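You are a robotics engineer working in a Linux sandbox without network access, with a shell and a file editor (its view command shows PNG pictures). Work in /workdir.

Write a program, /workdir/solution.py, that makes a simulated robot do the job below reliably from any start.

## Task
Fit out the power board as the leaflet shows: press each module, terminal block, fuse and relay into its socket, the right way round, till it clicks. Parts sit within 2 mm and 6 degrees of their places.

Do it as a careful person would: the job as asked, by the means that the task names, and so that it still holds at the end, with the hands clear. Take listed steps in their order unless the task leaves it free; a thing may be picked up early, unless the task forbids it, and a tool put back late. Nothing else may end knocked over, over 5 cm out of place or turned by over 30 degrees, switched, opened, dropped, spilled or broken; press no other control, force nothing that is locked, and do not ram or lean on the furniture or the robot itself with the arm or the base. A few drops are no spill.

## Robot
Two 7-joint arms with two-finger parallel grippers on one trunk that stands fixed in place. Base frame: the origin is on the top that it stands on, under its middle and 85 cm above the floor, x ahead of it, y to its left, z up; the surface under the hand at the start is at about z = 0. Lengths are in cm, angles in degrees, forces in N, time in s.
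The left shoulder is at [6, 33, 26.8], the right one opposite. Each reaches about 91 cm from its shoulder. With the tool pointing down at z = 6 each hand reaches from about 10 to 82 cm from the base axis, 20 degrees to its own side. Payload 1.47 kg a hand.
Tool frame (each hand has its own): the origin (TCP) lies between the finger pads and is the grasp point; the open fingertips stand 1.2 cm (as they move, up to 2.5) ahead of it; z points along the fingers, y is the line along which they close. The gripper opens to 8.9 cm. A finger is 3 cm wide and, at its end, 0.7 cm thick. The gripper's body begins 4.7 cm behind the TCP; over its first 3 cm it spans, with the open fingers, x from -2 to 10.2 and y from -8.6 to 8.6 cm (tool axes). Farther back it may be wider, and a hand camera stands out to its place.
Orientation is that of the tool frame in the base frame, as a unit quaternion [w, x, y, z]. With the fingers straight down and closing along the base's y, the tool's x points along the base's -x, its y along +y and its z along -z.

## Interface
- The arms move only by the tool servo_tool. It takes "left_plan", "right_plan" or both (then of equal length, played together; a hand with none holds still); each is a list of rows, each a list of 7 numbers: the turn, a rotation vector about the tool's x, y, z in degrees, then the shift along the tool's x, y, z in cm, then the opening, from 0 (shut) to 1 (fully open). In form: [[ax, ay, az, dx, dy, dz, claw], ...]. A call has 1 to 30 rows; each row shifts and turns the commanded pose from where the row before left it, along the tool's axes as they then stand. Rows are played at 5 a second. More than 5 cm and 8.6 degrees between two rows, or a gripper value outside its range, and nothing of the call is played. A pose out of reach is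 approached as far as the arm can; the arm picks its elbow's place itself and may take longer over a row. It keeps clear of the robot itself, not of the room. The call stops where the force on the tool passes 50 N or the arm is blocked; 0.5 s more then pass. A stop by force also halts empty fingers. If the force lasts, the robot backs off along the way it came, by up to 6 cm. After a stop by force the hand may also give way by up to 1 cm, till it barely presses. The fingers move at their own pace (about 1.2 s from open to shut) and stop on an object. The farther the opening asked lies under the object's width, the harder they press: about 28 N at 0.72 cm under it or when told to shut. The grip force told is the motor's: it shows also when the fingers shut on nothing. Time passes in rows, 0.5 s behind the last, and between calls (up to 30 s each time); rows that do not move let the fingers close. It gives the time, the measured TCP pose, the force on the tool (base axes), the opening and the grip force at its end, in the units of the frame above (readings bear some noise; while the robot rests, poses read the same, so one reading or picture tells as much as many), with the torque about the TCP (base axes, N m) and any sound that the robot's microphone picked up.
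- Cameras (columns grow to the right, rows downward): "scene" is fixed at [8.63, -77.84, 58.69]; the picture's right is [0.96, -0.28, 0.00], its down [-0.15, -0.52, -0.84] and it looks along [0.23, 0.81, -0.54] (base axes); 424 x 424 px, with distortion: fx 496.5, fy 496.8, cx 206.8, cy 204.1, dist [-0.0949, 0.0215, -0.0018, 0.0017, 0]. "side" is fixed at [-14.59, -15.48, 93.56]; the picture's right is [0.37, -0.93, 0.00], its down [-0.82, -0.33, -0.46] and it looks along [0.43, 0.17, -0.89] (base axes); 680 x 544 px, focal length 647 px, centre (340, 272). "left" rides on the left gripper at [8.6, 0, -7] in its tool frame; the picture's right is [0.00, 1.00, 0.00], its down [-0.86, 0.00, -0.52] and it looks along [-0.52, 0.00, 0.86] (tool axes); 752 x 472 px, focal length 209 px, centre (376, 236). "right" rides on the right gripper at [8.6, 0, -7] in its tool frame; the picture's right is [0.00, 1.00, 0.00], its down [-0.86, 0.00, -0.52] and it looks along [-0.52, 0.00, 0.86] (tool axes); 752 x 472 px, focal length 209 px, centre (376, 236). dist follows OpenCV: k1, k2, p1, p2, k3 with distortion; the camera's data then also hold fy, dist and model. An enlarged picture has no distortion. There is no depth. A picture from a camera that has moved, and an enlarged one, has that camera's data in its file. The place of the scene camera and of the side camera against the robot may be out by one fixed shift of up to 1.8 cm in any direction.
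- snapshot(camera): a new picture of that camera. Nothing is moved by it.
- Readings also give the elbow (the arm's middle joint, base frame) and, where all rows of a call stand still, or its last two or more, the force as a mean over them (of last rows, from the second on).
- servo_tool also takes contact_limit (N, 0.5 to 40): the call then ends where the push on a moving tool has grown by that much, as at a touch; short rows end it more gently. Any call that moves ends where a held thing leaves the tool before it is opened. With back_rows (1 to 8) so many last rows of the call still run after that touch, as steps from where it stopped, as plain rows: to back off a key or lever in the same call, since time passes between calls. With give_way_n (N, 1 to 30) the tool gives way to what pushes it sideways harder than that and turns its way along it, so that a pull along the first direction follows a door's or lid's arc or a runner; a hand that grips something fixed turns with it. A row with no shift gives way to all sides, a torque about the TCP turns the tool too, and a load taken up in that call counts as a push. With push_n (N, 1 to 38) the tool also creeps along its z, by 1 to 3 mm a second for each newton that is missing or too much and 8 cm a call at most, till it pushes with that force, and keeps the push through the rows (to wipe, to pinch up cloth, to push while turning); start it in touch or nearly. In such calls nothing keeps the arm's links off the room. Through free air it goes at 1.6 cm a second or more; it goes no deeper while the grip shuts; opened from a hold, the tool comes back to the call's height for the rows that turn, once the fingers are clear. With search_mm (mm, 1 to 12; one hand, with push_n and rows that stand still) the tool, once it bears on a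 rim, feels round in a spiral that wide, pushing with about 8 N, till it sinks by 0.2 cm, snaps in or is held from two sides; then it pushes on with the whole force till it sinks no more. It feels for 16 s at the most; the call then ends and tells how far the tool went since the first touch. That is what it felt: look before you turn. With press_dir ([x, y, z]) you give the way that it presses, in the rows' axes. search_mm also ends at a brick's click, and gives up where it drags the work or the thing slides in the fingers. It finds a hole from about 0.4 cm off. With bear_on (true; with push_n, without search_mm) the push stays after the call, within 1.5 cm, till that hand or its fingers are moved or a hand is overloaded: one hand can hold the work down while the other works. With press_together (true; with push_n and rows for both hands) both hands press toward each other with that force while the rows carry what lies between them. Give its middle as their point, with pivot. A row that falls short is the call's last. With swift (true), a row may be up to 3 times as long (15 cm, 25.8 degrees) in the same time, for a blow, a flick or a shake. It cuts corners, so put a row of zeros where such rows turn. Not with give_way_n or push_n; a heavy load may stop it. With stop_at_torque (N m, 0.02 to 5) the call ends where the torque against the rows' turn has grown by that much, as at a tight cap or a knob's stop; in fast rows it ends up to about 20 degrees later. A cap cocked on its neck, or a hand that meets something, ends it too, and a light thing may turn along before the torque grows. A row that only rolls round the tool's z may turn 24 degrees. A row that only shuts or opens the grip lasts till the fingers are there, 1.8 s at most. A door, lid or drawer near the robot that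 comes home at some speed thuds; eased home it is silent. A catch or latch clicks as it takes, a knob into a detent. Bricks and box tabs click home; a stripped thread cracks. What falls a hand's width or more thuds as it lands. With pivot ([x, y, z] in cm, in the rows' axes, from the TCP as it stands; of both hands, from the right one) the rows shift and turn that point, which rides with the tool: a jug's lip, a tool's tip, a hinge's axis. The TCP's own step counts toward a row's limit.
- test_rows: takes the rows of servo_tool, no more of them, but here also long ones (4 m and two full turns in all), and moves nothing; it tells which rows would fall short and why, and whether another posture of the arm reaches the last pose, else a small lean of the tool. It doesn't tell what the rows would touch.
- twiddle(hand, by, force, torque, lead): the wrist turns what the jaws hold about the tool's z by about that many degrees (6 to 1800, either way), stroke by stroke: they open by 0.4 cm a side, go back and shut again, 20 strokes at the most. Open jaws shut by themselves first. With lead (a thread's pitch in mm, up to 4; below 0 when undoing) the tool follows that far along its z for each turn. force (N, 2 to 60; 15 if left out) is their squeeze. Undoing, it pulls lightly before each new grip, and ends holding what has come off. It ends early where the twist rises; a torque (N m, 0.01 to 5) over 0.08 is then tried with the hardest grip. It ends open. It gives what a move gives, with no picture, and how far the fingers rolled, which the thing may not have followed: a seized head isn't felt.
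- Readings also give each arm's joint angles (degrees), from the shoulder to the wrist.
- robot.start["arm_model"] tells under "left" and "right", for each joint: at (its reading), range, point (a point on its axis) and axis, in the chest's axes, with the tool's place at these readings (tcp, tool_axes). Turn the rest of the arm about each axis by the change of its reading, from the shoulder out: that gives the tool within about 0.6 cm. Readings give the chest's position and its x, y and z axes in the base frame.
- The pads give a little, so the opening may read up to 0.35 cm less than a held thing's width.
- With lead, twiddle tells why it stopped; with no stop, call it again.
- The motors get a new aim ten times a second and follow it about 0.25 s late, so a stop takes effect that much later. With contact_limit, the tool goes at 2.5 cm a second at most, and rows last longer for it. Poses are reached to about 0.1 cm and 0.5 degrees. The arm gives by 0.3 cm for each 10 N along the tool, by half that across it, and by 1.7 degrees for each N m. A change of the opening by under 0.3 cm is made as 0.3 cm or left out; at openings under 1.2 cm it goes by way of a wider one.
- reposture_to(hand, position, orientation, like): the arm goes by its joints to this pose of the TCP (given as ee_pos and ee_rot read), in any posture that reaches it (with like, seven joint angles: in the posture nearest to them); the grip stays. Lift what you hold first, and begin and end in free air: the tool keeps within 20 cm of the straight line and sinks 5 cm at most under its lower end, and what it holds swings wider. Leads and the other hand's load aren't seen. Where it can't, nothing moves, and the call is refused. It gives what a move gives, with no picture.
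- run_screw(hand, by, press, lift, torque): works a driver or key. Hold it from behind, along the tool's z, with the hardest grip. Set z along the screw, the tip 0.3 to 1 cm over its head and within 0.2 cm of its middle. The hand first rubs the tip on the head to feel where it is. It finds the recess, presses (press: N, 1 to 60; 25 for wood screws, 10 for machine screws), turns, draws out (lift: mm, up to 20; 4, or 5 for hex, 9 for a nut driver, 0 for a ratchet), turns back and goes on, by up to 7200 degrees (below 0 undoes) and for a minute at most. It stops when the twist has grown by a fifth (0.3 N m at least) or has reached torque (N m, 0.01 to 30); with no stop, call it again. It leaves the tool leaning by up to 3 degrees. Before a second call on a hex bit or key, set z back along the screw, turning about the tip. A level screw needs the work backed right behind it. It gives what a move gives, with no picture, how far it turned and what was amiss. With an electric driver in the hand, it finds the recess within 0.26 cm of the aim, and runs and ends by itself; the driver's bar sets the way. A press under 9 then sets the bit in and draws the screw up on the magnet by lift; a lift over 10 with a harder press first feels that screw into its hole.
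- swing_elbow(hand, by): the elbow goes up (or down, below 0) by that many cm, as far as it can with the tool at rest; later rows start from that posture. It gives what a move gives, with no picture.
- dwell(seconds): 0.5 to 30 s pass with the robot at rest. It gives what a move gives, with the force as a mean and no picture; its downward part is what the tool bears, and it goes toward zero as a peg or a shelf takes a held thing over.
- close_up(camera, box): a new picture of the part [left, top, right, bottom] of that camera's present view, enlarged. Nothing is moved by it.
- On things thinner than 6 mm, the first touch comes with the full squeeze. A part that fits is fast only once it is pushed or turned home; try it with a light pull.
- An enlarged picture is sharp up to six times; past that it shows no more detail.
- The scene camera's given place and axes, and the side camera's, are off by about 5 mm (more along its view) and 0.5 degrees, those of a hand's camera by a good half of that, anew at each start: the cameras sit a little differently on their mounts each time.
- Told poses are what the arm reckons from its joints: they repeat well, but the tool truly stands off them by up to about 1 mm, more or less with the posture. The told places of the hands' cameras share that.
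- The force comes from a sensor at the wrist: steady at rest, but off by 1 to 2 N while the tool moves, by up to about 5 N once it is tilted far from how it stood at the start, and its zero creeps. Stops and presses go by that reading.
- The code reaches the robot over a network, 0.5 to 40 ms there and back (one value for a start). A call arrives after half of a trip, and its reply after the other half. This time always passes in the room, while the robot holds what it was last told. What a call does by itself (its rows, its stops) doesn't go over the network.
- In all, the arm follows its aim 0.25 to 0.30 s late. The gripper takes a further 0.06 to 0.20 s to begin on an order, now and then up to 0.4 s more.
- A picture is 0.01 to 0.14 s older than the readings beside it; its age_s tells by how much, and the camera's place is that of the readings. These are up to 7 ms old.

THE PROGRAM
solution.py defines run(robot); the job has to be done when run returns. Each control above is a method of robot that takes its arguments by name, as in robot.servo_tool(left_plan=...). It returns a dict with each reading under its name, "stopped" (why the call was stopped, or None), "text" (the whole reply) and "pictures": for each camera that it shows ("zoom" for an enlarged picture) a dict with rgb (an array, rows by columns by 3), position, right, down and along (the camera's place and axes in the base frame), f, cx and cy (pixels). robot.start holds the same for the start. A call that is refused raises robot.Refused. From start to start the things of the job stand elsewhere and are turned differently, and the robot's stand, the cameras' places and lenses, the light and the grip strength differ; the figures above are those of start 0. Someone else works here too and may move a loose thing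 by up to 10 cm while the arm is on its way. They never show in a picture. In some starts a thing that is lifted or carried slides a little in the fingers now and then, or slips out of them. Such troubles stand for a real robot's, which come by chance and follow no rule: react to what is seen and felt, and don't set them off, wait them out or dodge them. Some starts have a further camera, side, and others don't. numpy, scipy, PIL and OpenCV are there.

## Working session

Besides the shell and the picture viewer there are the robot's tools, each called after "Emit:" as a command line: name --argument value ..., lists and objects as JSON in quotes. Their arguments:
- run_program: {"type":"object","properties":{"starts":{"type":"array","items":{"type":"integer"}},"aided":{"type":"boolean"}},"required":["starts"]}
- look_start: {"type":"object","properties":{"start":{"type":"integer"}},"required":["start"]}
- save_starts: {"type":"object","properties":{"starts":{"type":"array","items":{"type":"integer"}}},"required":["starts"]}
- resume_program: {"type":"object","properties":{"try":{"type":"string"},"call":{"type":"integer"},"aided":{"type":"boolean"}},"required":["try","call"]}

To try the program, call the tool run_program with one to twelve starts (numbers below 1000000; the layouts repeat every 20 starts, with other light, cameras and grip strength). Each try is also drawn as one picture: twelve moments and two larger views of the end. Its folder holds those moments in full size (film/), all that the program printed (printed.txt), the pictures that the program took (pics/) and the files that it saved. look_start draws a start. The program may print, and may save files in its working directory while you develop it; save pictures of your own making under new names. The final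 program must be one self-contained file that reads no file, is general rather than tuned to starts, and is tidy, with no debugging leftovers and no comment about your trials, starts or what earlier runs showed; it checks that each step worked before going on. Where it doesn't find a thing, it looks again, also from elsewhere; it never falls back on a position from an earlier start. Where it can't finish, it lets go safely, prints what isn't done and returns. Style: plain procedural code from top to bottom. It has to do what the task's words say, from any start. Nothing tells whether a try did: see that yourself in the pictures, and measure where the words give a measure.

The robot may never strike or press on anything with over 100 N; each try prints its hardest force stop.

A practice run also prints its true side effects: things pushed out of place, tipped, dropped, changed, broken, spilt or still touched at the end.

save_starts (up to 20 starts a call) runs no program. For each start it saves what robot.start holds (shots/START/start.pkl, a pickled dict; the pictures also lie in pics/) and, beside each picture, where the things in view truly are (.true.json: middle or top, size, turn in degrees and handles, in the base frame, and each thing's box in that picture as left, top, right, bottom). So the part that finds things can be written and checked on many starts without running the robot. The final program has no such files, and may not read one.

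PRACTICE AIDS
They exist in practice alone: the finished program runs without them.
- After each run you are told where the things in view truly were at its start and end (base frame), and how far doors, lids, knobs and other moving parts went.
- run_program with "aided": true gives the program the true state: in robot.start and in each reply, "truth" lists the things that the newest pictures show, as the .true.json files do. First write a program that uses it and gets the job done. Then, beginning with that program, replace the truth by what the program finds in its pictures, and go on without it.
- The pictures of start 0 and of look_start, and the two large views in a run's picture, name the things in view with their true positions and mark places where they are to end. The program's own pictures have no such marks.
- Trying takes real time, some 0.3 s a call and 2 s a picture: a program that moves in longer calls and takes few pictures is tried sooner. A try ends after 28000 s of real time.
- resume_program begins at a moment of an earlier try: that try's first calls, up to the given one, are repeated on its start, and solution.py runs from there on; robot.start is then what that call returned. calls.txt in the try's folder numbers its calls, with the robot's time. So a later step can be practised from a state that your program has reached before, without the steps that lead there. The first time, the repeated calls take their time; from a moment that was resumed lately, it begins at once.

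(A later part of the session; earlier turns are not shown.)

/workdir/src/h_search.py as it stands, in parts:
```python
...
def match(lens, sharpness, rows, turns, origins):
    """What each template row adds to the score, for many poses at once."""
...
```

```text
truly, at the start (base frame, cm): plug-in relay middle [37.9, 21.8, 1.8], turned 90.0 degrees; plug-in relay middle [34.5, 12.3, 2.7], turned -154.0 degrees; red blade fuse middle [24.5, 15.2, 1.6], turned -93.0 degrees; blue blade fuse middle [23.0, 10.6, 2.2], turned -90.0 degrees; yellow blade fuse middle [18.1, 23.0, 0.2], turned -173.0 degrees; small terminal block middle [33.3, -34.7, 1.0], turned 72.0 degrees; large terminal block middle [23.0, -17.8, 1.9], turned -85.0 degrees; driver module middle [28.4, -30.5, 1.0], turned -22.0 degrees; controller module middle [32.6, -16.2, 1.6], turned -10.0 degrees; power board leaflet middle [47.8, -3.0, 13.3], turned -90.0 degrees; fifth-lowest-row far-left drawer middle [66.9, 20.8, 26.2], slid to 0.0 (shut 0.0, open 11.8); relays drawer middle [66.9, 20.8, 30.7], slid to 0.0 (shut 0.0, open 11.8); fourth-lowest-row far-left drawer middle [66.9, 20.8, 21.7], slid to 0.0 (shut 0.0, open 11.8); battery holder middle [64.6, 19.5, 15.4], turned -88.0 degrees; battery pack middle [29.1, 36.2, 4.6], turned -90.0 degrees; fifth-lowest-row second-from-left drawer middle [66.9, 14.9, 26.2], slid to 0.0 (shut 0.0, open 11.8)
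truly, at the end (base frame, cm): plug-in relay middle [31.3, -1.5, 4.1], turned -91.0 degrees; plug-in relay middle [31.3, 3.5, 4.1], turned -90.0 degrees; red blade fuse middle [27.1, 3.9, 3.3], turned -90.0 degrees; blue blade fuse middle [27.1, 0.7, 3.3], turned -90.0 degrees; yellow blade fuse middle [27.1, -2.5, 3.3], turned -90.0 degrees; small terminal block middle [23.5, 2.5, 3.2], turned -90.0 degrees; large terminal block middle [23.5, -4.3, 3.2], turned -90.0 degrees; driver module middle [31.1, -6.1, 3.3], turned -90.0 degrees; controller module middle [29.3, -10.3, 3.0], turned -90.0 degrees; alcohol dispenser dish middle [25.0, 75.0, 10.0], slid to -0.0 (shut 0.0, open 0.7); servo horn middle [29.9, 42.8, 7.1], turned to -0.0 degrees (shut -92.0, open 92.0); practice board middle [27.0, 54.0, 0.8], turned -86.0 degrees; three-way terminal block middle [32.8, 56.5, 0.7], turned -62.0 degrees; servo angle dial middle [24.1, 43.8, 3.9], turned to -0.0 degrees (shut -90.0, open 90.0); jumper wire middle [27.0, 62.9, 0.2], turned -15.0 degrees; jumper wire middle [22.9, 60.1, 0.2], turned -55.0 degrees
truly, parts that move: fifth-lowest-row far-left drawer slides from 0 (shut) to 118 (open) mm: 0 at the start, 0 to 0 on the way, 0 at the end; relays drawer slides from 0 (shut) to 118 (open) mm: 0 at the start, 0 to 0 on the way, 0 at the end; fourth-lowest-row far-left drawer slides from 0 (shut) to 118 (open) mm: 0 at the start, 0 to 0 on the way, 0 at the end; fifth-lowest-row second-from-left drawer slides from 0 (shut) to 118 (open) mm: 0 at the start, 0 to 0 on the way, 0 at the end; bolts drawer slides from 0 (shut) to 118 (open) mm: 0 at the start, 0 to 0 on the way, 0 at the end; fifth-lowest-row sixth-from-left drawer slides from 0 (shut) to 118 (open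) mm: 0 at the start, 0 to 0 on the way, 0 at the end; servo horn turns from -92 (shut) to 92 (open) degrees: -0 at the start, -0 to -0 on the way, -0 at the end; batteries drawer slides from 0 (shut) to 118 (open) mm: 0 at the start, 0 to 0 on the way, 0 at the end
Setback with the red blade fuse: the red blade fuse is no longer where it was
All parts are in their sockets.
t 727.3 calls 587

start 107: the program ran to its end; ended at 1027 s after 767 calls; force stops 0; side effects: none; picture: runs/026_start107/film.png
truly, at the start (base frame, cm): plug-in relay middle [38.1, 26.3, 1.4], turned 123.0 degrees; plug-in relay middle [32.5, 11.8, 2.7], turned -45.0 degrees; red blade fuse middle [17.6, 14.7, 0.6], turned 142.0 degrees; blue blade fuse middle [23.0, 10.6, 2.2], turned -90.0 degrees; yellow blade fuse middle [24.9, 17.5, 1.1], turned 2.0 degrees; small terminal block middle [17.5, -21.4, 1.0], turned -11.0 degrees; large terminal block middle [19.8, -17.3, 1.9], turned -85.0 degrees; driver module middle [35.3, -33.4, 1.0], turned -146.0 degrees; controller module middle [32.7, -18.1, 1.6], turned 143.0 degrees; fifth-lowest-row far-right drawer middle [66.4, -20.9, 26.2], slid to 0.4 (shut 0.0, open 11.8); fifth-lowest-row seventh-from-left drawer middle [66.9, -14.9, 26.2], slid to 0.0 (shut 0.0, open 11.8); nuts drawer middle [66.9, -14.9, 30.7], slid to 0.0 (shut 0.0, open 11.8); power board leaflet middle [47.8, -3.0, 13.3], turned -90.0 degrees; fourth-lowest-row seventh-from-left drawer middle [66.9, -14.9, 21.7], slid to 0.0 (shut 0.0, open 11.8); fourth-lowest-row far-right drawer middle [66.8, -20.9, 21.7], slid to 0.0 (shut 0.0, open 11.8); proto drawer middle [66.8, -17.9, 35.0], slid to 0.0 (shut 0.0, open 11.8)
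truly, at the end (base frame, cm): plug-in relay middle [31.3, -1.4, 4.1], turned -90.0 degrees; plug-in relay middle [31.3, 3.6, 4.1], turned -90.0 degrees; red blade fuse middle [27.1, 4.0, 3.3], turned 90.0 degrees; blue blade fuse middle [27.1, 0.8, 3.3], turned -90.0 degrees; yellow blade fuse middle [27.1, -2.4, 3.2], turned -90.0 degrees; small terminal block middle [23.5, 2.6, 3.2], turned -90.0 degrees; large terminal block middle [23.5, -4.2, 3.2], turned -90.0 degrees; driver module middle [31.1, -6.0, 3.3], turned -90.0 degrees; controller module middle [29.3, -10.2, 3.0], turned -90.0 degrees; alcohol dispenser dish middle [25.0, 75.0, 10.0], slid to -0.0 (shut 0.0, open 0.7); servo horn middle [29.9, 42.8, 7.1], turned to -0.0 degrees (shut -92.0, open 92.0); practice board middle [27.0, 54.0, 0.8], turned -86.0 degrees; servo angle dial middle [24.1, 43.8, 3.9], turned to -0.0 degrees (shut -90.0, open 90.0); three-way terminal block middle [32.8, 56.5, 0.7], turned -62.0 degrees; jumper wire middle [27.0, 62.9, 0.2], turned -15.0 degrees; jumper wire middle [22.9, 60.1, 0.2], turned -55.0 degrees
truly, parts that move: fifth-lowest-row far-right drawer slides from 0 (shut) to 118 (open) mm: 4 at the start, 4 to 4 on the way, 4 at the end; fifth-lowest-row seventh-from-left drawer slides from 0 (shut) to 118 (open) mm: 0 at the start, 0 to 0 on the way, 0 at the end; nuts drawer slides from 0 (shut) to 118 (open) mm: 0 at the start, 0 to 0 on the way, 0 at the end; fourth-lowest-row seventh-from-left drawer slides from 0 (shut) to 118 (open) mm: 0 at the start, 0 to 0 on the way, 0 at the end; fourth-lowest-row far-right drawer slides from 0 (shut) to 118 (open) mm: 0 at the start, 0 to 0 on the way, 0 at the end; proto drawer slides from 0 (shut) to 118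 (open) mm: 0 at the start, 0 to 0 on the way, 0 at the end; bolts drawer slides from 0 (shut) to 118 (open) mm: 0 at the start, 0 to 0 on the way, 0 at the end; fifth-lowest-row sixth-from-left drawer slides from 0 (shut) to 118 (open) mm: 0 at the start, 0 to 0 on the way, 0 at the end
Setback with the red blade fuse: the fingers met something on their way to the red blade fuse
Setback with the red blade fuse: the fingers met something on their way to the red blade fuse
Setback with the plug-in relay: the plug-in relay is no longer where it was
All parts are in their sockets.
t 1027.2 calls 767

start 108: the program ran to its end; ended at 805 s after 636 calls; force stops 0; side effects: none; picture: runs/026_start108/film.png
truly, at the start (base frame, cm): plug-in relay middle [37.3, 26.2, 1.8], turned -55.0 degrees; plug-in relay middle [34.3, 11.1, 2.7], turned -27.0 degrees; red blade fuse middle [25.2, 15.2, 1.1], turned -76.0 degrees; blue blade fuse middle [17.5, 12.1, 0.2], turned -74.0 degrees; yellow blade fuse middle [19.5, 27.5, 0.2], turned 154.0 degrees; small terminal block middle [24.0, -27.0, 1.9], turned -103.0 degrees; large terminal block middle [21.4, -20.3, 1.9], turned -72.0 degrees; driver module middle [33.8, -25.7, 1.9], turned 41.0 degrees; controller module middle [31.2, -17.8, 1.6], turned -96.0 degrees; long relay middle [62.9, 14.9, 26.3], turned -82.0 degrees; breadboard middle [65.0, -17.9, 34.5], turned -96.0 degrees; power board leaflet middle [48.0, -1.0, 13.3], turned -90.0 degrees; bolts drawer middle [66.9, -9.0, 30.7], slid to 0.0 (shut 0.0, open 11.8); batteries drawer middle [66.8, -6.0, 35.0], slid to 0.0 (shut 0.0, open 11.8); relays drawer middle [66.9, 20.8, 30.7], slid to 0.0 (shut 0.0, open 11.8); nuts drawer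 middle [66.9, -14.9, 30.7], slid to 0.0 (shut 0.0, open 11.8)
truly, at the end (base frame, cm): plug-in relay middle [31.3, 3.6, 4.1], turned -90.0 degrees; plug-in relay middle [31.3, -1.4, 4.1], turned -90.0 degrees; red blade fuse middle [27.1, 4.0, 3.2], turned -90.0 degrees; blue blade fuse middle [27.1, 0.8, 3.3], turned -90.0 degrees; yellow blade fuse middle [27.1, -2.4, 3.3], turned 90.0 degrees; small terminal block middle [23.5, 2.6, 3.2], turned -89.0 degrees; large terminal block middle [23.5, -4.2, 3.2], turned -90.0 degrees; driver module middle [31.1, -6.0, 3.3], turned -90.0 degrees; controller module middle [29.3, -10.2, 3.0], turned -90.0 degrees; alcohol dispenser dish middle [25.0, 75.0, 10.0], slid to -0.0 (shut 0.0, open 0.7); servo horn middle [29.9, 42.8, 7.1], turned to -0.0 degrees (shut -92.0, open 92.0); practice board middle [27.0, 54.0, 0.8], turned -86.0 degrees; servo angle dial middle [24.1, 43.8, 3.9], turned to -0.0 degrees (shut -90.0, open 90.0); three-way terminal block middle [32.8, 56.5, 0.7], turned -62.0 degrees; jumper wire middle [27.0, 62.9, 0.2], turned -15.0 degrees; jumper wire middle [22.9, 60.1, 0.2], turned -55.0 degrees
truly, parts that move: bolts drawer slides from 0 (shut) to 118 (open) mm: 0 at the start, 0 to 0 on the way, 0 at the end; batteries drawer slides from 0 (shut) to 118 (open) mm: 0 at the start, 0 to 0 on the way, 0 at the end; relays drawer slides from 0 (shut) to 118 (open) mm: 0 at the start, 0 to 0 on the way, 0 at the end; nuts drawer slides from 0 (shut) to 118 (open) mm: 0 at the start, 0 to 0 on the way, 0 at the end; alcohol dispenser dish slides from 0 (shut) to 7 (open) mm: -0 at the start, -0 to -0 on the way, -0 at the end; servo horn turns from -92 (shut) to 92 (open) degrees: -0 at the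 start, -0 to -0 on the way, -0 at the end; third-lowest-row centre-right drawer slides from 0 (shut) to 118 (open) mm: 0 at the start, 0 to 0 on the way, 0 at the end; fifth-lowest-row far-right drawer slides from 0 (shut) to 118 (open) mm: 4 at the start, 4 to 4 on the way, 4 at the end
Setback with the driver module: the driver module is no longer where it was
All parts are in their sockets.
t 804.5 calls 636

start 109: the program ran to its end; ended at 905 s after 701 calls; force stops 0; side effects: none; picture: runs/026_start109/film.png
truly, at the start (base frame, cm): plug-in relay middle [29.7, 24.9, 1.8], turned 93.0 degrees; plug-in relay middle [29.1, 12.3, 2.7], turned 21.0 degrees; red blade fuse middle [16.3, 15.8, 0.2], turned -98.0 degrees; blue blade fuse middle [19.1, 9.8, 1.1], turned -35.0 degrees; yellow blade fuse middle [21.9, 29.1, 0.2], turned 26.0 degrees; small terminal block middle [13.7, -24.7, 1.0], turned 99.0 degrees; large terminal block middle [16.2, -20.6, 0.8], turned 82.0 degrees; driver module middle [34.7, -23.7, 1.9], turned 51.0 degrees; controller module middle [28.6, -19.0, 1.6], turned 125.0 degrees; power board leaflet middle [47.8, -3.0, 13.3], turned -90.0 degrees; fifth-lowest-row sixth-from-left drawer middle [66.9, -9.0, 26.2], slid to 0.0 (shut 0.0, open 11.8); bolts drawer middle [66.9, -9.0, 30.7], slid to 0.0 (shut 0.0, open 11.8); fifth-lowest-row seventh-from-left drawer middle [66.9, -14.9, 26.2], slid to 0.0 (shut 0.0, open 11.8); nuts drawer middle [66.9, -14.9, 30.7], slid to 0.0 (shut 0.0, open 11.8); fourth-lowest-row sixth-from-left drawer middle [66.9, -9.0, 21.7], slid to 0.0 (shut 0.0, open 11.8); tied wire coil middle [67.0, -9.0, 21.0], turned -90.0 degrees
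truly, at the end (base frame, cm): plug-in relay middle [31.3, 3.6, 4.1], turned -90.0 degrees; plug-in relay middle [31.3, -1.4, 4.1], turned -90.0 degrees; red blade fuse middle [27.1, 4.0, 3.3], turned 90.0 degrees; blue blade fuse middle [27.1, 0.8, 3.3], turned 90.0 degrees; yellow blade fuse middle [27.1, -2.4, 3.2], turned -90.0 degrees; small terminal block middle [23.5, 2.6, 3.2], turned -90.0 degrees; large terminal block middle [23.5, -4.2, 3.2], turned -90.0 degrees; driver module middle [31.1, -6.0, 3.3], turned -90.0 degrees; controller module middle [29.3, -10.2, 3.0], turned -90.0 degrees; servo horn middle [29.9, 42.8, 7.1], turned to -0.0 degrees (shut -92.0, open 92.0); practice board middle [27.0, 54.0, 0.8], turned -86.0 degrees; servo angle dial middle [24.1, 43.8, 3.9], turned to -0.0 degrees (shut -90.0, open 90.0); three-way terminal block middle [32.8, 56.5, 0.7], turned -62.0 degrees; jumper wire middle [27.0, 62.9, 0.2], turned -15.0 degrees; jumper wire middle [22.9, 60.1, 0.2], turned -55.0 degrees; alcohol dispenser middle [25.0, 75.0, 4.4], turned -90.0 degrees
truly, parts that move: fifth-lowest-row sixth-from-left drawer slides from 0 (shut) to 118 (open) mm: 0 at the start, 0 to 0 on the way, 0 at the end; bolts drawer slides from 0 (shut) to 118 (open) mm: 0 at the start, 0 to 0 on the way, 0 at the end; fifth-lowest-row seventh-from-left drawer slides from 0 (shut) to 118 (open) mm: 0 at the start, 0 to 0 on the way, 0 at the end; nuts drawer slides from 0 (shut) to 118 (open) mm: 0 at the start, 0 to 0 on the way, 0 at the end; fourth-lowest-row sixth-from-left drawer slides from 0 (shut) to 118 (open) mm: 0 at the start, 0 to 0 on the way, 0 at the end; servos drawer slides from 0 (shut) to 118 (open) mm: 0 at the start, 0 to 0 on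 the way, 0 at the end; servo horn turns from -92 (shut) to 92 (open) degrees: -0 at the start, -0 to -0 on the way, -0 at the end; servo angle dial turns from -90 (shut) to 90 (open) degrees: -0 at the start, -0 to -0 on the way, -0 at the end
Setback with the large terminal block: the left arm was stopped on its way: stopped (left hand): the held thing left the tool; the commanded pose is now the measured one
All parts are in their sockets.
t 904.5 calls 701

start 110: the program ran to its end; ended at 811 s after 634 calls; force stops 0; side effects: none; picture: runs/026_start110/film.png
truly, at the start (base frame, cm): plug-in relay middle [34.0, 19.2, 2.7], turned -125.0 degrees; plug-in relay middle [31.4, 11.4, 2.7], turned 0.0 degrees; red blade fuse middle [26.1, 11.3, 1.1], turned -37.0 degrees; blue blade fuse middle [17.8, 9.1, 0.9], turned -87.0 degrees; yellow blade fuse middle [19.2, 19.5, 1.1], turned 120.0 degrees; small terminal block middle [19.2, -33.6, 1.0], turned -14.0 degrees; large terminal block middle [21.7, -15.2, 1.9], turned 83.0 degrees; driver module middle [33.9, -32.0, 1.0], turned 112.0 degrees; controller module middle [28.9, -18.6, 1.6], turned 33.0 degrees; long relay middle [62.9, 14.9, 26.3], turned -82.0 degrees; relays drawer middle [66.9, 20.8, 30.7], slid to 0.0 (shut 0.0, open 11.8); fifth-lowest-row far-left drawer middle [66.9, 20.8, 26.2], slid to 0.0 (shut 0.0, open 11.8); terminals drawer middle [66.9, 14.9, 30.7], slid to 0.0 (shut 0.0, open 11.8); micro servo middle [65.8, 20.8, 21.1], turned -98.0 degrees; fifth-lowest-row second-from-left drawer middle [66.9, 14.9, 26.2], slid to 0.0 (shut 0.0, open 11.8); fourth-lowest-row far-left drawer middle [66.9, 20.8, 21.7], slid to 0.0 (shut 0.0, open 11.8)
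truly, at the end (base frame, cm): plug-in relay middle [31.3, -1.4, 4.1], turned -90.0 degrees; plug-in relay middle [31.3, 3.6, 4.1], turned -90.0 degrees; red blade fuse middle [27.1, 4.0, 3.3], turned 90.0 degrees; blue blade fuse middle [27.1, 0.7, 3.3], turned 90.0 degrees; yellow blade fuse middle [27.1, -2.4, 3.3], turned -90.0 degrees; small terminal block middle [23.5, 2.6, 3.2], turned -90.0 degrees; large terminal block middle [23.5, -4.2, 3.2], turned -90.0 degrees; driver module middle [31.1, -6.0, 3.3], turned -90.0 degrees; controller module middle [29.3, -10.2, 3.0], turned -90.0 degrees; alcohol dispenser dish middle [25.0, 75.0, 10.0], slid to -0.0 (shut 0.0, open 0.7); servo horn middle [29.9, 42.8, 7.1], turned to -0.0 degrees (shut -92.0, open 92.0); practice board middle [27.0, 54.0, 0.8], turned -86.0 degrees; servo angle dial middle [24.1, 43.8, 3.9], turned to -0.0 degrees (shut -90.0, open 90.0); three-way terminal block middle [32.8, 56.5, 0.7], turned -62.0 degrees; jumper wire middle [27.0, 62.9, 0.2], turned -15.0 degrees; jumper wire middle [22.9, 60.1, 0.2], turned -55.0 degrees
truly, parts that move: relays drawer slides from 0 (shut) to 118 (open) mm: 0 at the start, 0 to 0 on the way, 0 at the end; fifth-lowest-row far-left drawer slides from 0 (shut) to 118 (open) mm: 0 at the start, 0 to 0 on the way, 0 at the end; terminals drawer slides from 0 (shut) to 118 (open) mm: 0 at the start, 0 to 0 on the way, 0 at the end; fifth-lowest-row second-from-left drawer slides from 0 (shut) to 118 (open) mm: 0 at the start, 0 to 0 on the way, 0 at the end; fourth-lowest-row far-left drawer slides from 0 (shut) to 118 (open) mm: 0 at the start, 0 to 0 on the way, 0 at the end; servo horn turns from -92 (shut) to 92 (open) degrees: -0 at the start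, -0 to -0 on the way, -0 at the end; servo angle dial turns from -90 (shut) to 90 (open) degrees: -0 at the start, -0 to -0 on the way, -0 at the end; fifth-lowest-row far-right drawer slides from 0 (shut) to 118 (open) mm: 4 at the start, 4 to 4 on the way, 4 at the end
Setback with the driver module: the right arm was stopped on its way: stopped (right hand): the held thing left the tool; the commanded pose is now the measured one
All parts are in their sockets.
t 811.4 calls 634

start 113: the program ran to its end; ended at 857 s after 665 calls; force stops 0; side effects: none; picture: runs/026_start113/film.png
truly, at the start (base frame, cm): plug-in relay middle [24.6, 19.5, 1.8], turned 168.0 degrees; plug-in relay middle [32.1, 2.4, 2.7], turned 177.0 degrees; red blade fuse middle [23.0, 4.8, 2.2], turned -90.0 degrees; blue blade fuse middle [23.0, 0.6, 2.2], turned -90.0 degrees; yellow blade fuse middle [18.8, 14.9, 0.2], turned -151.0 degrees; small terminal block middle [15.7, -33.0, 0.8], turned -68.0 degrees; large terminal block middle [15.6, -16.3, 0.8], turned 90.0 degrees; driver module middle [34.5, -32.1, 1.9], turned -162.0 degrees; controller module middle [27.0, -26.8, 1.6], turned 31.0 degrees; micro servo middle [65.8, 10.8, 21.1], turned -98.0 degrees; fifth-lowest-row far-left drawer middle [66.9, 10.8, 26.2], slid to 0.0 (shut 0.0, open 11.8); relays drawer middle [66.9, 10.8, 30.7], slid to 0.0 (shut 0.0, open 11.8); fifth-lowest-row second-from-left drawer middle [66.9, 4.9, 26.2], slid to 0.0 (shut 0.0, open 11.8); terminals drawer middle [66.9, 4.9, 30.7], slid to 0.0 (shut 0.0, open 11.8); fourth-lowest-row far-left drawer middle [66.9, 10.8, 21.7], slid to 0.0 (shut 0.0, open 11.8); boards drawer middle [66.8, 7.9, 35.0],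 slid to 0.0 (shut 0.0, open 11.8)
truly, at the end (base frame, cm): plug-in relay middle [31.3, -6.5, 4.1], turned -90.0 degrees; plug-in relay middle [31.3, -11.5, 4.1], turned -90.0 degrees; red blade fuse middle [27.1, -6.1, 3.2], turned -90.0 degrees; blue blade fuse middle [27.1, -9.3, 3.2], turned -90.0 degrees; yellow blade fuse middle [27.1, -12.5, 3.2], turned -90.0 degrees; small terminal block middle [23.5, -7.5, 3.2], turned -90.0 degrees; large terminal block middle [23.5, -14.3, 3.2], turned -90.0 degrees; driver module middle [31.1, -16.1, 3.3], turned -90.0 degrees; controller module middle [29.3, -20.3, 3.0], turned -90.0 degrees; alcohol dispenser dish middle [25.0, 65.0, 10.0], slid to -0.0 (shut 0.0, open 0.7); alcohol dispenser middle [25.0, 65.0, 4.4], turned -90.0 degrees; jumper wire middle [26.9, 52.9, 0.2], turned -15.0 degrees; practice board middle [27.0, 44.0, 0.8], turned -86.0 degrees; three-way terminal block middle [32.8, 46.5, 0.7], turned -62.0 degrees; servo horn middle [29.9, 32.8, 7.1], turned to -0.0 degrees (shut -92.0, open 92.0); printed block middle [25.5, 77.2, 1.3], turned -66.0 degrees
truly, parts that move: fifth-lowest-row far-left drawer slides from 0 (shut) to 118 (open) mm: 0 at the start, 0 to 0 on the way, 0 at the end; relays drawer slides from 0 (shut) to 118 (open) mm: 0 at the start, 0 to 0 on the way, 0 at the end; fifth-lowest-row second-from-left drawer slides from 0 (shut) to 118 (open) mm: 0 at the start, 0 to 0 on the way, 0 at the end; terminals drawer slides from 0 (shut) to 118 (open) mm: 0 at the start, 0 to 0 on the way, 0 at the end; fourth-lowest-row far-left drawer slides from 0 (shut) to 118 (open) mm: 0 at the start, 0 to 0 on the way, 0 at the end; boards drawer slides from 0 (shut) to 118 (open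) mm: 0 at the start, 0 to 0 on the way, 0 at the end; fifth-lowest-row seventh-from-left drawer slides from 0 (shut) to 118 (open) mm: 0 at the start, 0 to 0 on the way, 0 at the end; bolts drawer slides from 0 (shut) to 118 (open) mm: 0 at the start, 0 to 0 on the way, 0 at the end
All parts are in their sockets.
t 856.8 calls 665
```

```bash
cd /workdir; cat dv.sh; grep -n -E "SETBACK|PLAN|EXC|WRONG|===== [a-z]" runs/026_start101/dev.txt | cut -c1-220 | sed -n 14,40p
```

```text
#!/bin/bash
# usage: dv.sh run from-regex to-regex
awk "/$2/,/$3/" runs/$1/dev.txt | sed -E "s/(left|right) joints allow a turn about the tool's z of: \[[^]]*\]( \| )?//g; s/<run<<module>//; s/<run//; s/the force on the tool changed by as much as was asked.*/TOUCH/; s/\{'contact_limit': ([0-9.]+)\}/cl\1/; s/ +/ /g" | cut -c1-${4:-220}
244:PLAN plan_pinch left ax2 w2.02/3.2 f0.81 tip [-0.   -0.57  0.21] z [-0. -1. -0.] cost -22.1 0.9s
272:PLAN plan_direct none 0.3s
273:PLAN plan_handover left ax0 w1.50/2.7 f0.58 tip [ 0.   -0.48 -1.03] z [ 0.   -1.    0.05] cost -27.4 3.2s 
327:===== red blade fuse t 467.6 call 355
331:PLAN plan_direct none 0.6s
332:PLAN plan_handover none 0.9s
333:PLAN plan_pinch right ax2 w1.90/3.1 f0.59 tip [0.21 0.55 0.29] z [ 1.    0.   -0.05] cost -16.1 6.3s
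347:SETBACK swing<travel<visit the right arm was stopped on its way: stopped (right hand): the held thing left the tool; the commanded pose is now the measured one
551:===== blue blade fuse t 781.4 call 535
565:PLAN plan_direct right ax0 w0.50/1.7 f0.93 tip [0.   0.   0.09] z [ 0.  0. -1.] cost -26.7 0.9s
604:===== yellow blade fuse t 850.5 call 586
608:PLAN plan_direct none 0.8s
609:PLAN plan_handover none 0.5s
610:PLAN plan_pinch right ax1 w1.90/3.1 f0.61 tip [-0.25  0.    1.06] z [-1.    0.   -0.05] cost -16.0 1.3s
630:PLAN plan_direct none 0.8s
631:PLAN plan_handover right ax1 w1.86/3.1 f0.28 tip [-0.15  0.   -1.04] z [-1.    0.   -0.05] cost -15.7 3.0s 
691:===== plug-in relay t 978.8 call 680
695:PLAN plan_direct right ax0 w2.78/4.0 f0.98 tip [0.   0.   0.33] z [ 0.  0. -1.] cost -28.5 0.7s
741:===== plug-in relay t 1034.0 call 732
745:PLAN plan_direct right ax0 w2.78/4.0 f0.98 tip [0.   0.   0.33] z [ 0.  0. -1.] cost -28.4 0.8s
785:===== red blade fuse t 1082.8 call 780
```

```bash
cd /workdir && grep -n -E "SETBACK|PLAN [a-z_]+ [rl]|pose_in blue.*\[[0-9]+, " runs/026_start102/dev.txt | cut -c1-200 | sed -n 8,60p
```

```text
305:PLAN plan_pinch right ax2 w2.36/3.6 f0.49 tip [-0.23  0.67  0.57] z [-1.    0.   -0.05] cost -12.0 1.6s
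321:SETBACK slide_over<pinch<pick_up the fingers met something on their way to the blue blade fuse
340:   pose_in blue blade fuse [75, 76] [17.54  0.23  0.32] tilt 87 score 10.8 merit 0.35 lead 3.1
343:PLAN plan_pinch right ax2 w1.90/2.4 f0.40 tip [-0.21  1.3   0.29] z [-1.    0.   -0.05] cost -9.5 1.7s
363:SETBACK pick_up<fit_once<fit the blue blade fuse did not come up: stopped in row 2 (right hand): the held thing left the tool; the commanded pose is now the measured one
383:   pose_in blue blade fuse [81, 82] [17.68  0.6   0.37] tilt 87 score 10.8 merit 0.35 lead 3.7
384:PLAN plan_pinch left ax2 w2.53/3.7 f0.41 tip [-0.32  0.83  1.07] z [-1.    0.01 -0.05] cost -9.6 1.8s
398:SETBACK pick_up<fit_once<fit the blue blade fuse did not come up: stopped in row 3 (left hand): the held thing left the tool; the commanded pose is now the measured one
409:   pose_in blue blade fuse [87, 88] [17.68  1.46  0.3 ] tilt 89 score 10.0 merit 0.30 lead 2.9
412:PLAN plan_pinch left ax2 w2.35/3.6 f0.45 tip [-0.23  0.95  0.68] z [-1.   -0.   -0.02] cost -10.8 1.4s
428:SETBACK pinch<pick_up<fit_once the blue blade fuse did not stay between the fingers
441:   pose_in blue blade fuse [93, 94] [17.72  1.96  0.36] tilt 86 score 10.1 merit 0.33 lead 3.2
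444:PLAN plan_pinch right ax2 w2.36/3.6 f0.48 tip [-0.23  0.86  0.64] z [-1.   -0.   -0.05] cost -6.3 1.8s
462:SETBACK slide_over<pinch<pick_up the fingers met something on their way to the blue blade fuse
483:   pose_in blue blade fuse [99, 100] [17.69  1.95  0.25] tilt 87 score 10.9 merit 0.39 lead 4.9
484:PLAN plan_pinch right ax2 w2.16/3.4 f0.31 tip [-0.19 -1.06  0.51] z [ 0.97 -0.25 -0.  ] cost -6.4 1.5s
504:SETBACK pick_up<fit_once<fit the blue blade fuse did not come up: stopped in row 3 (right hand): the held thing left the tool; the commanded pose is now the measured one
521:   pose_in blue blade fuse [105, 106] [17.69  2.31  0.32] tilt 86 score 10.6 merit 0.35 lead 4.2
524:PLAN plan_pinch left ax2 w2.16/3.4 f0.43 tip [-0.2  1.2  0.1] z [-1.    0.   -0.05] cost -4.3 1.4s
540:SETBACK pinch<pick_up<fit_once the blue blade fuse did not stay between the fingers
552:   pose_in blue blade fuse [111, 112] [17.68  2.63  0.33] tilt 87 score 11.0 merit 0.39 lead 4.2
555:PLAN plan_pinch left ax2 w2.16/3.4 f0.31 tip [-0.19 -1.06  0.51] z [ 0.97 -0.25 -0.  ] cost -5.1 1.3s
570:SETBACK pinch<pick_up<fit_once the blue blade fuse did not stay between the fingers
582:   pose_in blue blade fuse [117, 118] [17.78  3.19  0.34] tilt 87 score 10.1 merit 0.34 lead 5.1
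583:PLAN plan_pinch left ax2 w2.36/3.6 f0.45 tip [-0.24  1.05  0.71] z [-1.   -0.   -0.05] cost -4.9 1.3s
599:SETBACK pinch<pick_up<fit_once the blue blade fuse did not stay between the fingers
611:   pose_in blue blade fuse [123, 124] [17.69  3.3   0.32] tilt 87 score 11.4 merit 0.39 lead 3.7
614:PLAN plan_pinch right ax2 w1.90/3.1 f0.40 tip [-0.21 -1.04  0.31] z [ 0.96 -0.28 -0.05] cost -5.0 1.0s
645:   pose_in blue blade fuse [127, 128] [ 24.87 -28.86   1.22] tilt 84 score 12.2 merit 0.39 lead 4.4
647:PLAN plan_handover left ax1 w1.86/3.1 f0.28 tip [-0.15  0.   -1.04] z [-1.    0.   -0.05] cost -14.4 2.8s 
713:PLAN plan_pinch right ax1 w1.90/3.1 f0.62 tip [-0.23  0.    0.61] z [-1.    0.   -0.05] cost -18.1 1.0s
738:PLAN plan_handover right ax1 w1.86/3.1 f0.28 tip [-0.15  0.   -1.04] z [-1.    0.   -0.05] cost -18.0 2.9s 
758:SETBACK swing<travel<visit the right arm was stopped on its way: stopped (right hand): the held thing left the tool; the commanded pose is now the measured one
778:PLAN plan_handover right ax1 w1.86/3.1 f0.28 tip [ 0.15  0.   -1.04] z [ 1.    0.   -0.05] cost -14.9 2.8s 
845:PLAN plan_direct left ax1 w2.78/4.0 f0.98 tip [0.   0.   0.33] z [ 0.  0. -1.] cost -27.8 0.6s
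893:PLAN plan_direct right ax0 w2.78/4.0 f0.98 tip [0.   0.   0.33] z [ 0.  0. -1.] cost -24.3 0.8s
```

```bash
cd /workdir && sed -n 333,420p runs/026_start101/dev.txt | sed -E 's/<run<<module>//; s/ +/ /g' | cut -c1-170 | grep -v -E "travel<park|swing<travel<visit (l|r) .*q" | head -60; cat dev/vw.py | head -30
```

```text
PLAN plan_pinch right ax2 w1.90/3.1 f0.59 tip [0.21 0.55 0.29] z [ 1. 0. -0.05] cost -16.1 6.3s
#362 t483.0 set_fingers<approach<pick_up r [15.34 14.25 10.54] F [-0.4 0.1 0.2] w 3.12 g 0.1 
 track track<close_in v [82] sup 0.31 d(tool) [ 0.01 -0.01 0. ] [0. 0. 0.]
#366 t489.7 close_in<pick_up<fit_once r {'contact_limit': 6} [25.93 16.98 4.77] F [-0.6 0. 0.1] w 3.12 g 0.0 
 track track<close_in v [82, 83] sup 0.33 d(tool) [-0.01 -0. -0.01] [0. 0. 0.]
#369 t491.7 close_in<pick_up<fit_once r {'contact_limit': 6} [25.95 16.99 4.48] F [-0.5 0.5 -0.1] w 3.12 g 0.1 
#370 t492.9 slide_over<pinch<pick_up r {'contact_limit': 3} [25.93 16.97 3.67] F [-0.1 -0.1 0. ] w 3.12 g 0.0 
#371 t495.0 slide_over<pinch<pick_up r {'contact_limit': 2} [25.99 16.92 3.4 ] F [-0.5 -0.5 0.2] w 3.12 g 0.0 stopped in row 8 (right hand): the force on the tool changed
#372 t496.7 set_fingers<pinch<pick_up r [25.99 16.95 3.44] F [-0.4 -0.3 0.4] w 1.88 g 13.3 
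#373 t497.9 pick_up<fit_once<fit r [25.97 16.94 4.58] F [-0.3 -0.1 0.1] w 1.88 g 13.4 
#374 t499.0 pick_up<fit_once<fit r [25.94 16.94 10.91] F [-0.1 -0.2 0. ] w 1.88 g 13.1 
 route right 2 0.0s
SETBACK swing<travel<visit the right arm was stopped on its way: stopped (right hand): the held thing left the tool; the commanded pose is now the measured one
 route right 2 0.0s
 pose_in blue blade fuse [84] [23.12 10.46 2.07] tilt 9 score 2.2 merit 0.40 lead 1.0
 pose_in yellow blade fuse [84] [25.02 28.37 0.09] tilt 89 score 6.2 merit 0.36 lead 0.6
 pose_in plug-in relay [84] [25.42 20.1 2.8 ] tilt 12 score 4.8 merit 0.25 lead 2.1
 pose_in plug-in relay [84] [25.4 20.01 3.26] tilt 12 score 3.9 merit 0.20 lead 0.2
 pose_in plug-in relay [84] [11.79 32. 1.79] tilt 43 score 4.2 merit 0.15 lead 0.1
 pose_in red blade fuse [85] [29.64 6.72 1.67] tilt 17 score 3.3 merit 0.32 lead 0.2
 pose_in blue blade fuse [85] [22.96 10.62 1.99] tilt 8 score 2.1 merit 0.40 lead 0.6
 pose_in yellow blade fuse [85] [24.99 28.13 0.82] tilt 86 score 6.2 merit 0.37 lead 0.8
 pose_in plug-in relay [85] [23.38 20.67 2.68] tilt 12 score 2.8 merit 0.13 lead 1.6
 pose_in plug-in relay [85] [29.64 14.43 2.64] tilt 1 score 13.0 merit 0.44 lead 5.1
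 pose_in plug-in relay [85] [32.79 9.46 2.57] tilt 0 score 14.3 merit 0.44 lead 0.3
 pose_in red blade fuse [86, 87] [29.77 6.84 1.42] tilt 25 score 3.6 merit 0.17 lead 0.3
 pose_in red blade fuse [86, 87, 88] [29.56 6.42 2.14] tilt 143 score 5.1 merit 0.12 lead 0.6
 route left 2 0.0s
 route right 2 0.0s
 pose_in red blade fuse [86, 87, 88, 89] [29.63 6.83 1.43] tilt 23 score 6.5 merit 0.14 lead 0.9
 pose_in red blade fuse [86, 87, 88, 89, 90] [29.6 6.84 1.42] tilt 23 score 4.3 merit 0.10 lead 3.8
 route right 2 0.0s
 route left 2 0.0s
 pose_in plug-in relay [91] [13.74 8.7 1.18] tilt 81 score 5.8 merit 0.20 lead 0.1
 pose_in plug-in relay [91] [2.65 2.93 2.02] tilt 51 score 2.3 merit 0.17 lead 0.0
 pose_in red blade fuse [92] [29.73 6.5 1.78] tilt 39 score 3.6 merit 0.34 lead 0.7
 pose_in blue blade fuse [92] [23.07 10.62 2.28] tilt 1 score 3.4 merit 0.48 lead 0.9
 pose_in plug-in relay [92] [29.77 14.48 2.52] tilt 1 score 13.8 merit 0.52 lead 0.8
 pose_in plug-in relay [92] [33.05 9.52 2.22] tilt 1 score 14.7 merit 0.44 lead 0.1
 pose_in plug-in relay [92] [25.18 19.58 3.13] tilt 16 score 4.7 merit 0.20 lead 0.0
 pose_in yellow blade fuse [93] [24.98 28.3 0.51] tilt 89 score 6.8 merit 0.39 lead 0.1
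 pose_in plug-in relay [93] [23.18 20.65 1.95] tilt 17 score 3.0 merit 0.14 lead 1.1
 pose_in yellow blade fuse [94] [24.98 28.32 0.22] tilt 76 score 6.7 merit 0.40 lead 0.0
 pose_in plug-in relay [94] [32.85 9.29 2.32] tilt 1 score 6.4 merit 0.36 lead 1.7
 pose_in plug-in relay [94] [29.59 14.46 2.91] tilt 1 score 14.9 merit 0.47 lead 6.2
 pose_in plug-in relay [97] [ 14.1 -31.47 1.61] tilt 79 score 6.1 merit 0.07 lead 0.6
 pose_in plug-in relay [97] [ 10.97 -35.4 1.41] tilt 10 score 3.1 merit 0.11 lead 1.7
 pose_in plug-in relay [97] [ 10.64 -27.77 1.96] tilt 56 score 2.8 merit 0.08 lead 1.2
 pose_in plug-in relay [97] [ 11.15 -33.96 1.4 ] tilt 23 score 3.4 merit 0.08 lead 0.4
 pose_in plug-in relay [99] [13.72 8.09 1.37] tilt 78 score 5.2 merit 0.16 lead 0.0
 pose_in red blade fuse [100] [29.73 6.93 1.79] tilt 167 score 2.9 merit 0.23 lead 0.1
 pose_in blue blade fuse [100] [23.11 10.76 1.9 ] tilt 2 score 2.5 merit 0.42 lead 0.4
 pose_in plug-in relay [100] [32.89 9.61 2.53] tilt 1 score 15.6 merit 0.43 lead 4.0
 pose_in red blade fuse [101] [29.72 6.7 1.37] tilt 13 score 3.0 merit 0.33 lead 0.2
 pose_in red blade fuse [102] [29.5 6.62 2.44] tilt 170 score 3.3 merit 0.32 lead 0.5
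 pose_in red blade fuse [105] [29.55 6.96 1.94] tilt 122 score 3.6 merit 0.25 lead 0.7
 pose_in blue blade fuse [105] [23.09 10.5 2.12] tilt 9 score 2.5 merit 0.43 lead 1.5
 pose_in yellow blade fuse [105] [24.98 28.53 -0.23] tilt 105 score 6.1 merit 0.33 lead 0.1
 pose_in plug-in relay [105] [29.69 14.34 2.25] tilt 1 score 12.5 merit 0.43 lead 1.5
 pose_in plug-in relay [105] [23.09 20.03 3.08] tilt 22 score 4.3 merit 0.18 lead 0.8
# usage: vw.py run view... ; overlays of the last fit
import sys; exec(open('/workdir/dev/lib.py').read()); sys.path.insert(0,'/workdir/dev'); from mont import mont
V=load2(sys.argv[1]); K={k.name:k for k in KINDS}; ims=[]
for a in sys.argv[2:]:
    v=V[int(a.rstrip('rp'))]; im=show(v)
    if not a.endswith('r'):
        for name,T,T0 in v.fits[-1:]:
            for p in outline(K[name].model,T0 if a.endswith('p') else T,v).pixel: cv2.circle(im,tuple((p*16).round().astype(int)),16,(255,0,255),-1,cv2.LINE_AA,4)
    cv2.putText(im,a+' '+v.caller[:40],(5,20),0,0.6,(0,255,255),2); ims.append(im)
mont(ims,2 if len(ims)<5 else 3,scale=0.85 if len(ims)<5 else 0.62)
```

```bash
cd /workdir && python3 dev/vw.py 026_start101 86r 87r 88r 89r 90r 83r; grep -n -B1 -A1 "held thing left" runs/026_start101/dev.txt | sed -E 's/ +/ /g' | cut -c1-200 | tail -5
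```

```text
--
345- route right 2 0.0s
346:#375 t500.9 swing<travel<visit r [29.79 7.02 12.58] q [ 69 7 -8 126 -5 47 -100] stopped (right hand): the held thing left the tool; the commanded pose is now the measured one 
347:SETBACK swing<travel<visit the right arm was stopped on its way: stopped (right hand): the held thing left the tool; the commanded pose is now the measured one
348- route right 2 0.0s
```

View /tmp/m.png

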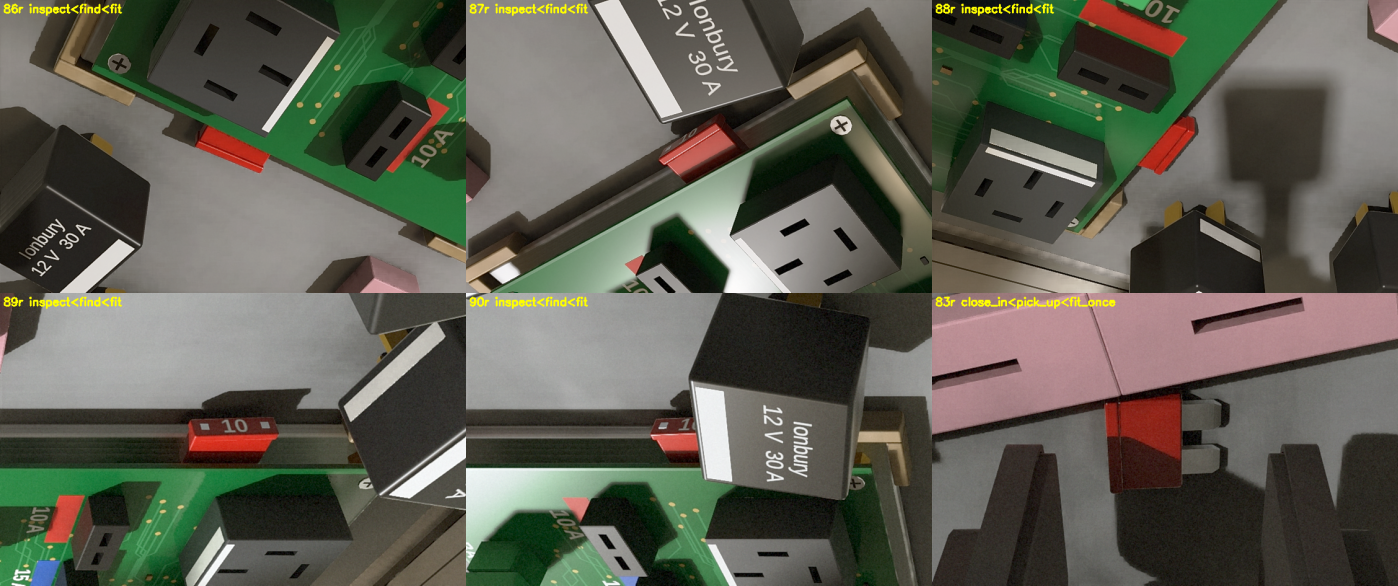

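```bash
cd /workdir && cat > dev/drops.py <<'E'
import re,glob,sys,numpy as np
for f in sorted(glob.glob('/workdir/runs/02*/dev.txt')+glob.glob('/workdir/runs/03*/dev.txt')):
    if int(f.split('/')[3][:3])<int(sys.argv[1]): continue
    L=open(f).read().split('\n'); part=None; B=None; lift=0
    num=lambda s:np.array([float(x) for x in re.findall(r'-?\d+\.?\d*(?:e-?\d+)?',s)])
    for i,l in enumerate(L):
        if l.startswith('BOARD'): B=num(l.split(']')[0])
        m=re.match(r'===== ([a-z].*) t ',l)
        if m: part=m.group(1)
        if l.startswith('#') and re.search(r'set_fingers<(grasp|pinch)',l): lift=float(re.search(r' t([\d.]+)',l).group(1)); how=l.split()[2]
        if l.startswith('#') and 'held thing left' in l:
            at=num(re.search(r'\[([^\]]*)\]',l).group(1)); t=float(re.search(r' t([\d.]+)',l).group(1))
            nxt=next((x for x in L[i:] if re.match(r'\s+pose_in '+part+r' \[\d+, ',x)),None)
            p=num(re.findall(r'\[([^\]]*)\]',nxt)[1]) if nxt else np.zeros(3)
            print(f.split('/')[3],part[:14].ljust(14),how.split('<',1)[1][:16].ljust(16),'dt%5.1f'%(t-lift),'from',np.round(at-[*B[:2],0]),'to',np.round(p-[*B[:2],0],1),'d%4.0f'%np.linalg.norm((p-at)[:2]))
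E
python3 dev/drops.py 20
```

```text
020_start62 blue blade fus pinch<pick_up    dt  8.8 from [ -6. -18.  10.] to [-10.8 -29.7   0.9] d  12
020_start67 controller mod grasp<pick_up    dt  2.3 from [  5. -15.  12.] to [  5.1 -14.9   1.6] d   0
020_start67 controller mod grasp<pick_up    dt  8.2 from [  3. -10.  12.] to [  1.9 -14.9   1.5] d   5
020_start67 controller mod grasp<hand_over  dt 21.0 from [ 1. -7. 12.] to [  1.8 -16.8   3.1] d  10
020_start67 controller mod grasp<pick_up    dt  2.6 from [ -3. -18.  11.] to [ -2.9 -17.3   1.4] d   0
020_start67 small terminal grasp<pick_up    dt  5.7 from [-6. -3. 12.] to [-14.7  -4.6   0.6] d   9
020_start67 red blade fuse pinch<pick_up    dt  4.7 from [ -2. -15.  11.] to [ -2.3 -20.4   1.9] d   5
023_start71 yellow blade f pinch<pick_up    dt  0.0 from [-6. 27.  3.] to [-4.7 26.6  0.2] d   1
023_start71 yellow blade f pinch<pick_up    dt  0.8 from [-6. 27.  4.] to [-4.7 26.6  0.2] d   1
023_start76 plug-in relay  grasp<pick_up    dt  4.6 from [ 4. 14. 13.] to [ 6.3 15.9  2.7] d   3
023_start77 large terminal grasp<pick_up    dt  6.9 from [ 5. -7. 17.] to [  7.4 -15.3   2. ] d   8
024_start80 large terminal grasp<pick_up    dt  8.6 from [-4. -1.  9.] to [-14.5   2.5   0.8] d  11
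024_start80 plug-in relay  grasp<pick_up    dt  5.2 from [ 4. 17. 13.] to [ 3.6 14.4  2.7] d   2
024_start93 small terminal grasp<hand_over  dt 19.2 from [-4.  5.  8.] to [-6.9 12.1  1.8] d   7
025_start91 controller mod grasp<pick_up    dt  5.2 from [ 1. -7. 12.] to [ 0.8 -2.1  2.9] d   5
025_start95 yellow blade f pinch<pick_up    dt  0.0 from [-11.  20.   3.] to [-10.6  19.1   0.3] d   1
025_start98 large terminal grasp<pick_up    dt  6.6 from [-4. -2. 11.] to [ -3.5 -18.2   1.7] d  16
025_start99 large terminal grasp<pick_up    dt  5.6 from [-4. -7. 12.] to [ -6.  -12.6   1.9] d   6
025_start99 small terminal grasp<pick_up    dt  5.3 from [ -4. -15.  11.] to [ -7.5 -15.3   1.8] d   3
026_start101 small terminal grasp<pick_up    dt  2.4 from [ -8. -23.  11.] to [ -7.4 -23.    1.5] d   0
026_start101 red blade fuse pinch<pick_up    dt  4.2 from [ 2. 10. 13.] to [1.9 9.8 1.4] d   0
026_start102 blue blade fus pinch<pick_up    dt  0.9 from [-11.  14.   4.] to [-10.2  13.6   0.4] d   1
026_start102 blue blade fus pinch<pick_up    dt  1.4 from [-11.  13.   4.] to [-10.2  14.4   0.3] d   2
026_start102 blue blade fus pinch<pick_up    dt  0.0 from [-11.  14.   3.] to [-10.1  14.9   0.4] d   1
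026_start102 blue blade fus pinch<pick_up    dt  0.8 from [-11.  15.   4.] to [-10.2  15.3   0.3] d   1
026_start102 blue blade fus pinch<pick_up    dt  0.0 from [-11.  16.   3.] to [-10.2  15.6   0.3] d   1
026_start102 blue blade fus pinch<pick_up    dt  0.0 from [-11.  16.   3.] to [-10.1  16.2   0.3] d   1
026_start102 yellow blade f grasp<pick_up    dt 12.1 from [ 5. 32. 11.] to [10.4 40.4  0.3] d  10
026_start103 blue blade fus pinch<pick_up    dt  4.9 from [ -2. -13.  14.] to [  2.5 -27.9   0.2] d  16
026_start109 large terminal grasp<pick_up    dt  6.8 from [  2. -19.  11.] to [  0.5 -22.1   1.9] d   4
026_start110 driver module  grasp<pick_up    dt  5.6 from [  7. -14.  12.] to [  7.9 -16.8   1.9] d   3
```

```bash
cd /workdir && python3 dev/vw.py 026_start102 72 78 84 90 96 108; sed -n '305,322p;343,364p;384,399p;412,429p' runs/026_start102/dev.txt | sed -E 's/<run<<module>//; s/ +/ /g; s/the force on the tool changed.*/TOUCH/' | grep -E "slide_over|set_fingers<pinch|PLAN|pick_up<fit_once<fit " | cut -c1-170
```

```text
PLAN plan_pinch right ax2 w2.36/3.6 f0.49 tip [-0.23 0.67 0.57] z [-1. 0. -0.05] cost -12.0 1.6s
#338 t408.5 slide_over<pinch<pick_up r {'contact_limit': 3} [16.85 0.34 3.01] F [-0.7 -0.4 0.8] w 3.6 g 0.2 stopped in row 3 (right hand): TOUCH
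SETBACK slide_over<pinch<pick_up the fingers met something on their way to the blue blade fuse
PLAN plan_pinch right ax2 w1.90/2.4 f0.40 tip [-0.21 1.3 0.29] z [-1. 0. -0.05] cost -9.5 1.7s
#371 t463.0 slide_over<pinch<pick_up r {'contact_limit': 3} [16.41 0.77 2.93] F [-0.6 0. -0.4] w 2.4 g 0.1 
#372 t465.4 slide_over<pinch<pick_up r {'contact_limit': 2} [16.4 0.79 2.53] F [-0.4 0.3 0. ] w 2.4 g 0.1 stopped in row 9 (right hand): TOUCH
#373 t466.5 set_fingers<pinch<pick_up r [16.41 0.79 2.54] F [-0.1 0.3 -0.2] w 1.88 g 8.8 
#374 t467.4 set_fingers<pinch<pick_up r [16.4 0.78 2.54] F [-0.4 0.1 -0.2] w 1.88 g 20.5 
#375 t468.3 pick_up<fit_once<fit r [16.43 0.79 3.68] F [-0.3 0. -0.4] w 1.0 g 0.0 stopped in row 2 (right hand): the held thing left the tool; the commanded pose is now t
SETBACK pick_up<fit_once<fit the blue blade fuse did not come up: stopped in row 2 (right hand): the held thing left the tool; the commanded pose is now the measured one
PLAN plan_pinch left ax2 w2.53/3.7 f0.41 tip [-0.32 0.83 1.07] z [-1. 0.01 -0.05] cost -9.6 1.8s
#404 t514.3 slide_over<pinch<pick_up l {'contact_limit': 3} [16.55 0.22 2.86] F [ 0.1 -0.2 0.1] w 3.68 g 0.1 
#405 t516.9 slide_over<pinch<pick_up l {'contact_limit': 2} [16.58 0.24 2.46] F [ 0.3 -0.2 0.3] w 3.68 g 0.0 stopped in row 10 (left hand): TOUCH
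#406 t518.1 set_fingers<pinch<pick_up l [16.59 0.21 2.51] F [ 0.3 -1.3 2.4] w 2.48 g 7.8 
#407 t519.5 set_fingers<pinch<pick_up l [16.59 0.25 2.51] F [ 0.3 -0.3 3.5] w 2.48 g 16.3 
#408 t520.9 pick_up<fit_once<fit l [16.56 0.27 3.65] F [ 0.1 -0.1 -0.1] w 1.68 g 0.1 stopped in row 3 (left hand): the held thing left the tool; the commanded pose is now
SETBACK pick_up<fit_once<fit the blue blade fuse did not come up: stopped in row 3 (left hand): the held thing left the tool; the commanded pose is now the measured one
PLAN plan_pinch left ax2 w2.35/3.6 f0.45 tip [-0.23 0.95 0.68] z [-1. -0. -0.02] cost -10.8 1.4s
#432 t558.3 slide_over<pinch<pick_up l {'contact_limit': 3} [16.64 1.52 2.88] F [0.1 0.1 0.2] w 3.56 g 0.0 
#433 t560.8 slide_over<pinch<pick_up l {'contact_limit': 2} [16.65 1.53 2.45] F [0.1 0.1 0.4] w 3.56 g 0.1 stopped in row 10 (left hand): TOUCH
#434 t562.6 set_fingers<pinch<pick_up l [16.66 1.51 2.52] F [0.5 0. 2.6] w 1.96 g 0.7 stopped in row 1 (left hand): the held thing left the tool; the commanded pose is no
#435 t563.7 set_fingers<pinch<pick_up l [16.67 1.52 2.6 ] F [0.3 0.5 2.6] w 1.64 g 2.1 
#436 t564.7 set_fingers<pinch<pick_up l [16.65 1.47 2.67] F [-0.3 -0.2 5.2] w 1.36 g 5.8 
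#437 t566.2 set_fingers<pinch<pick_up l [16.63 1.47 2.72] F [0.2 0. 0.1] w 3.6 g 0.1 
```

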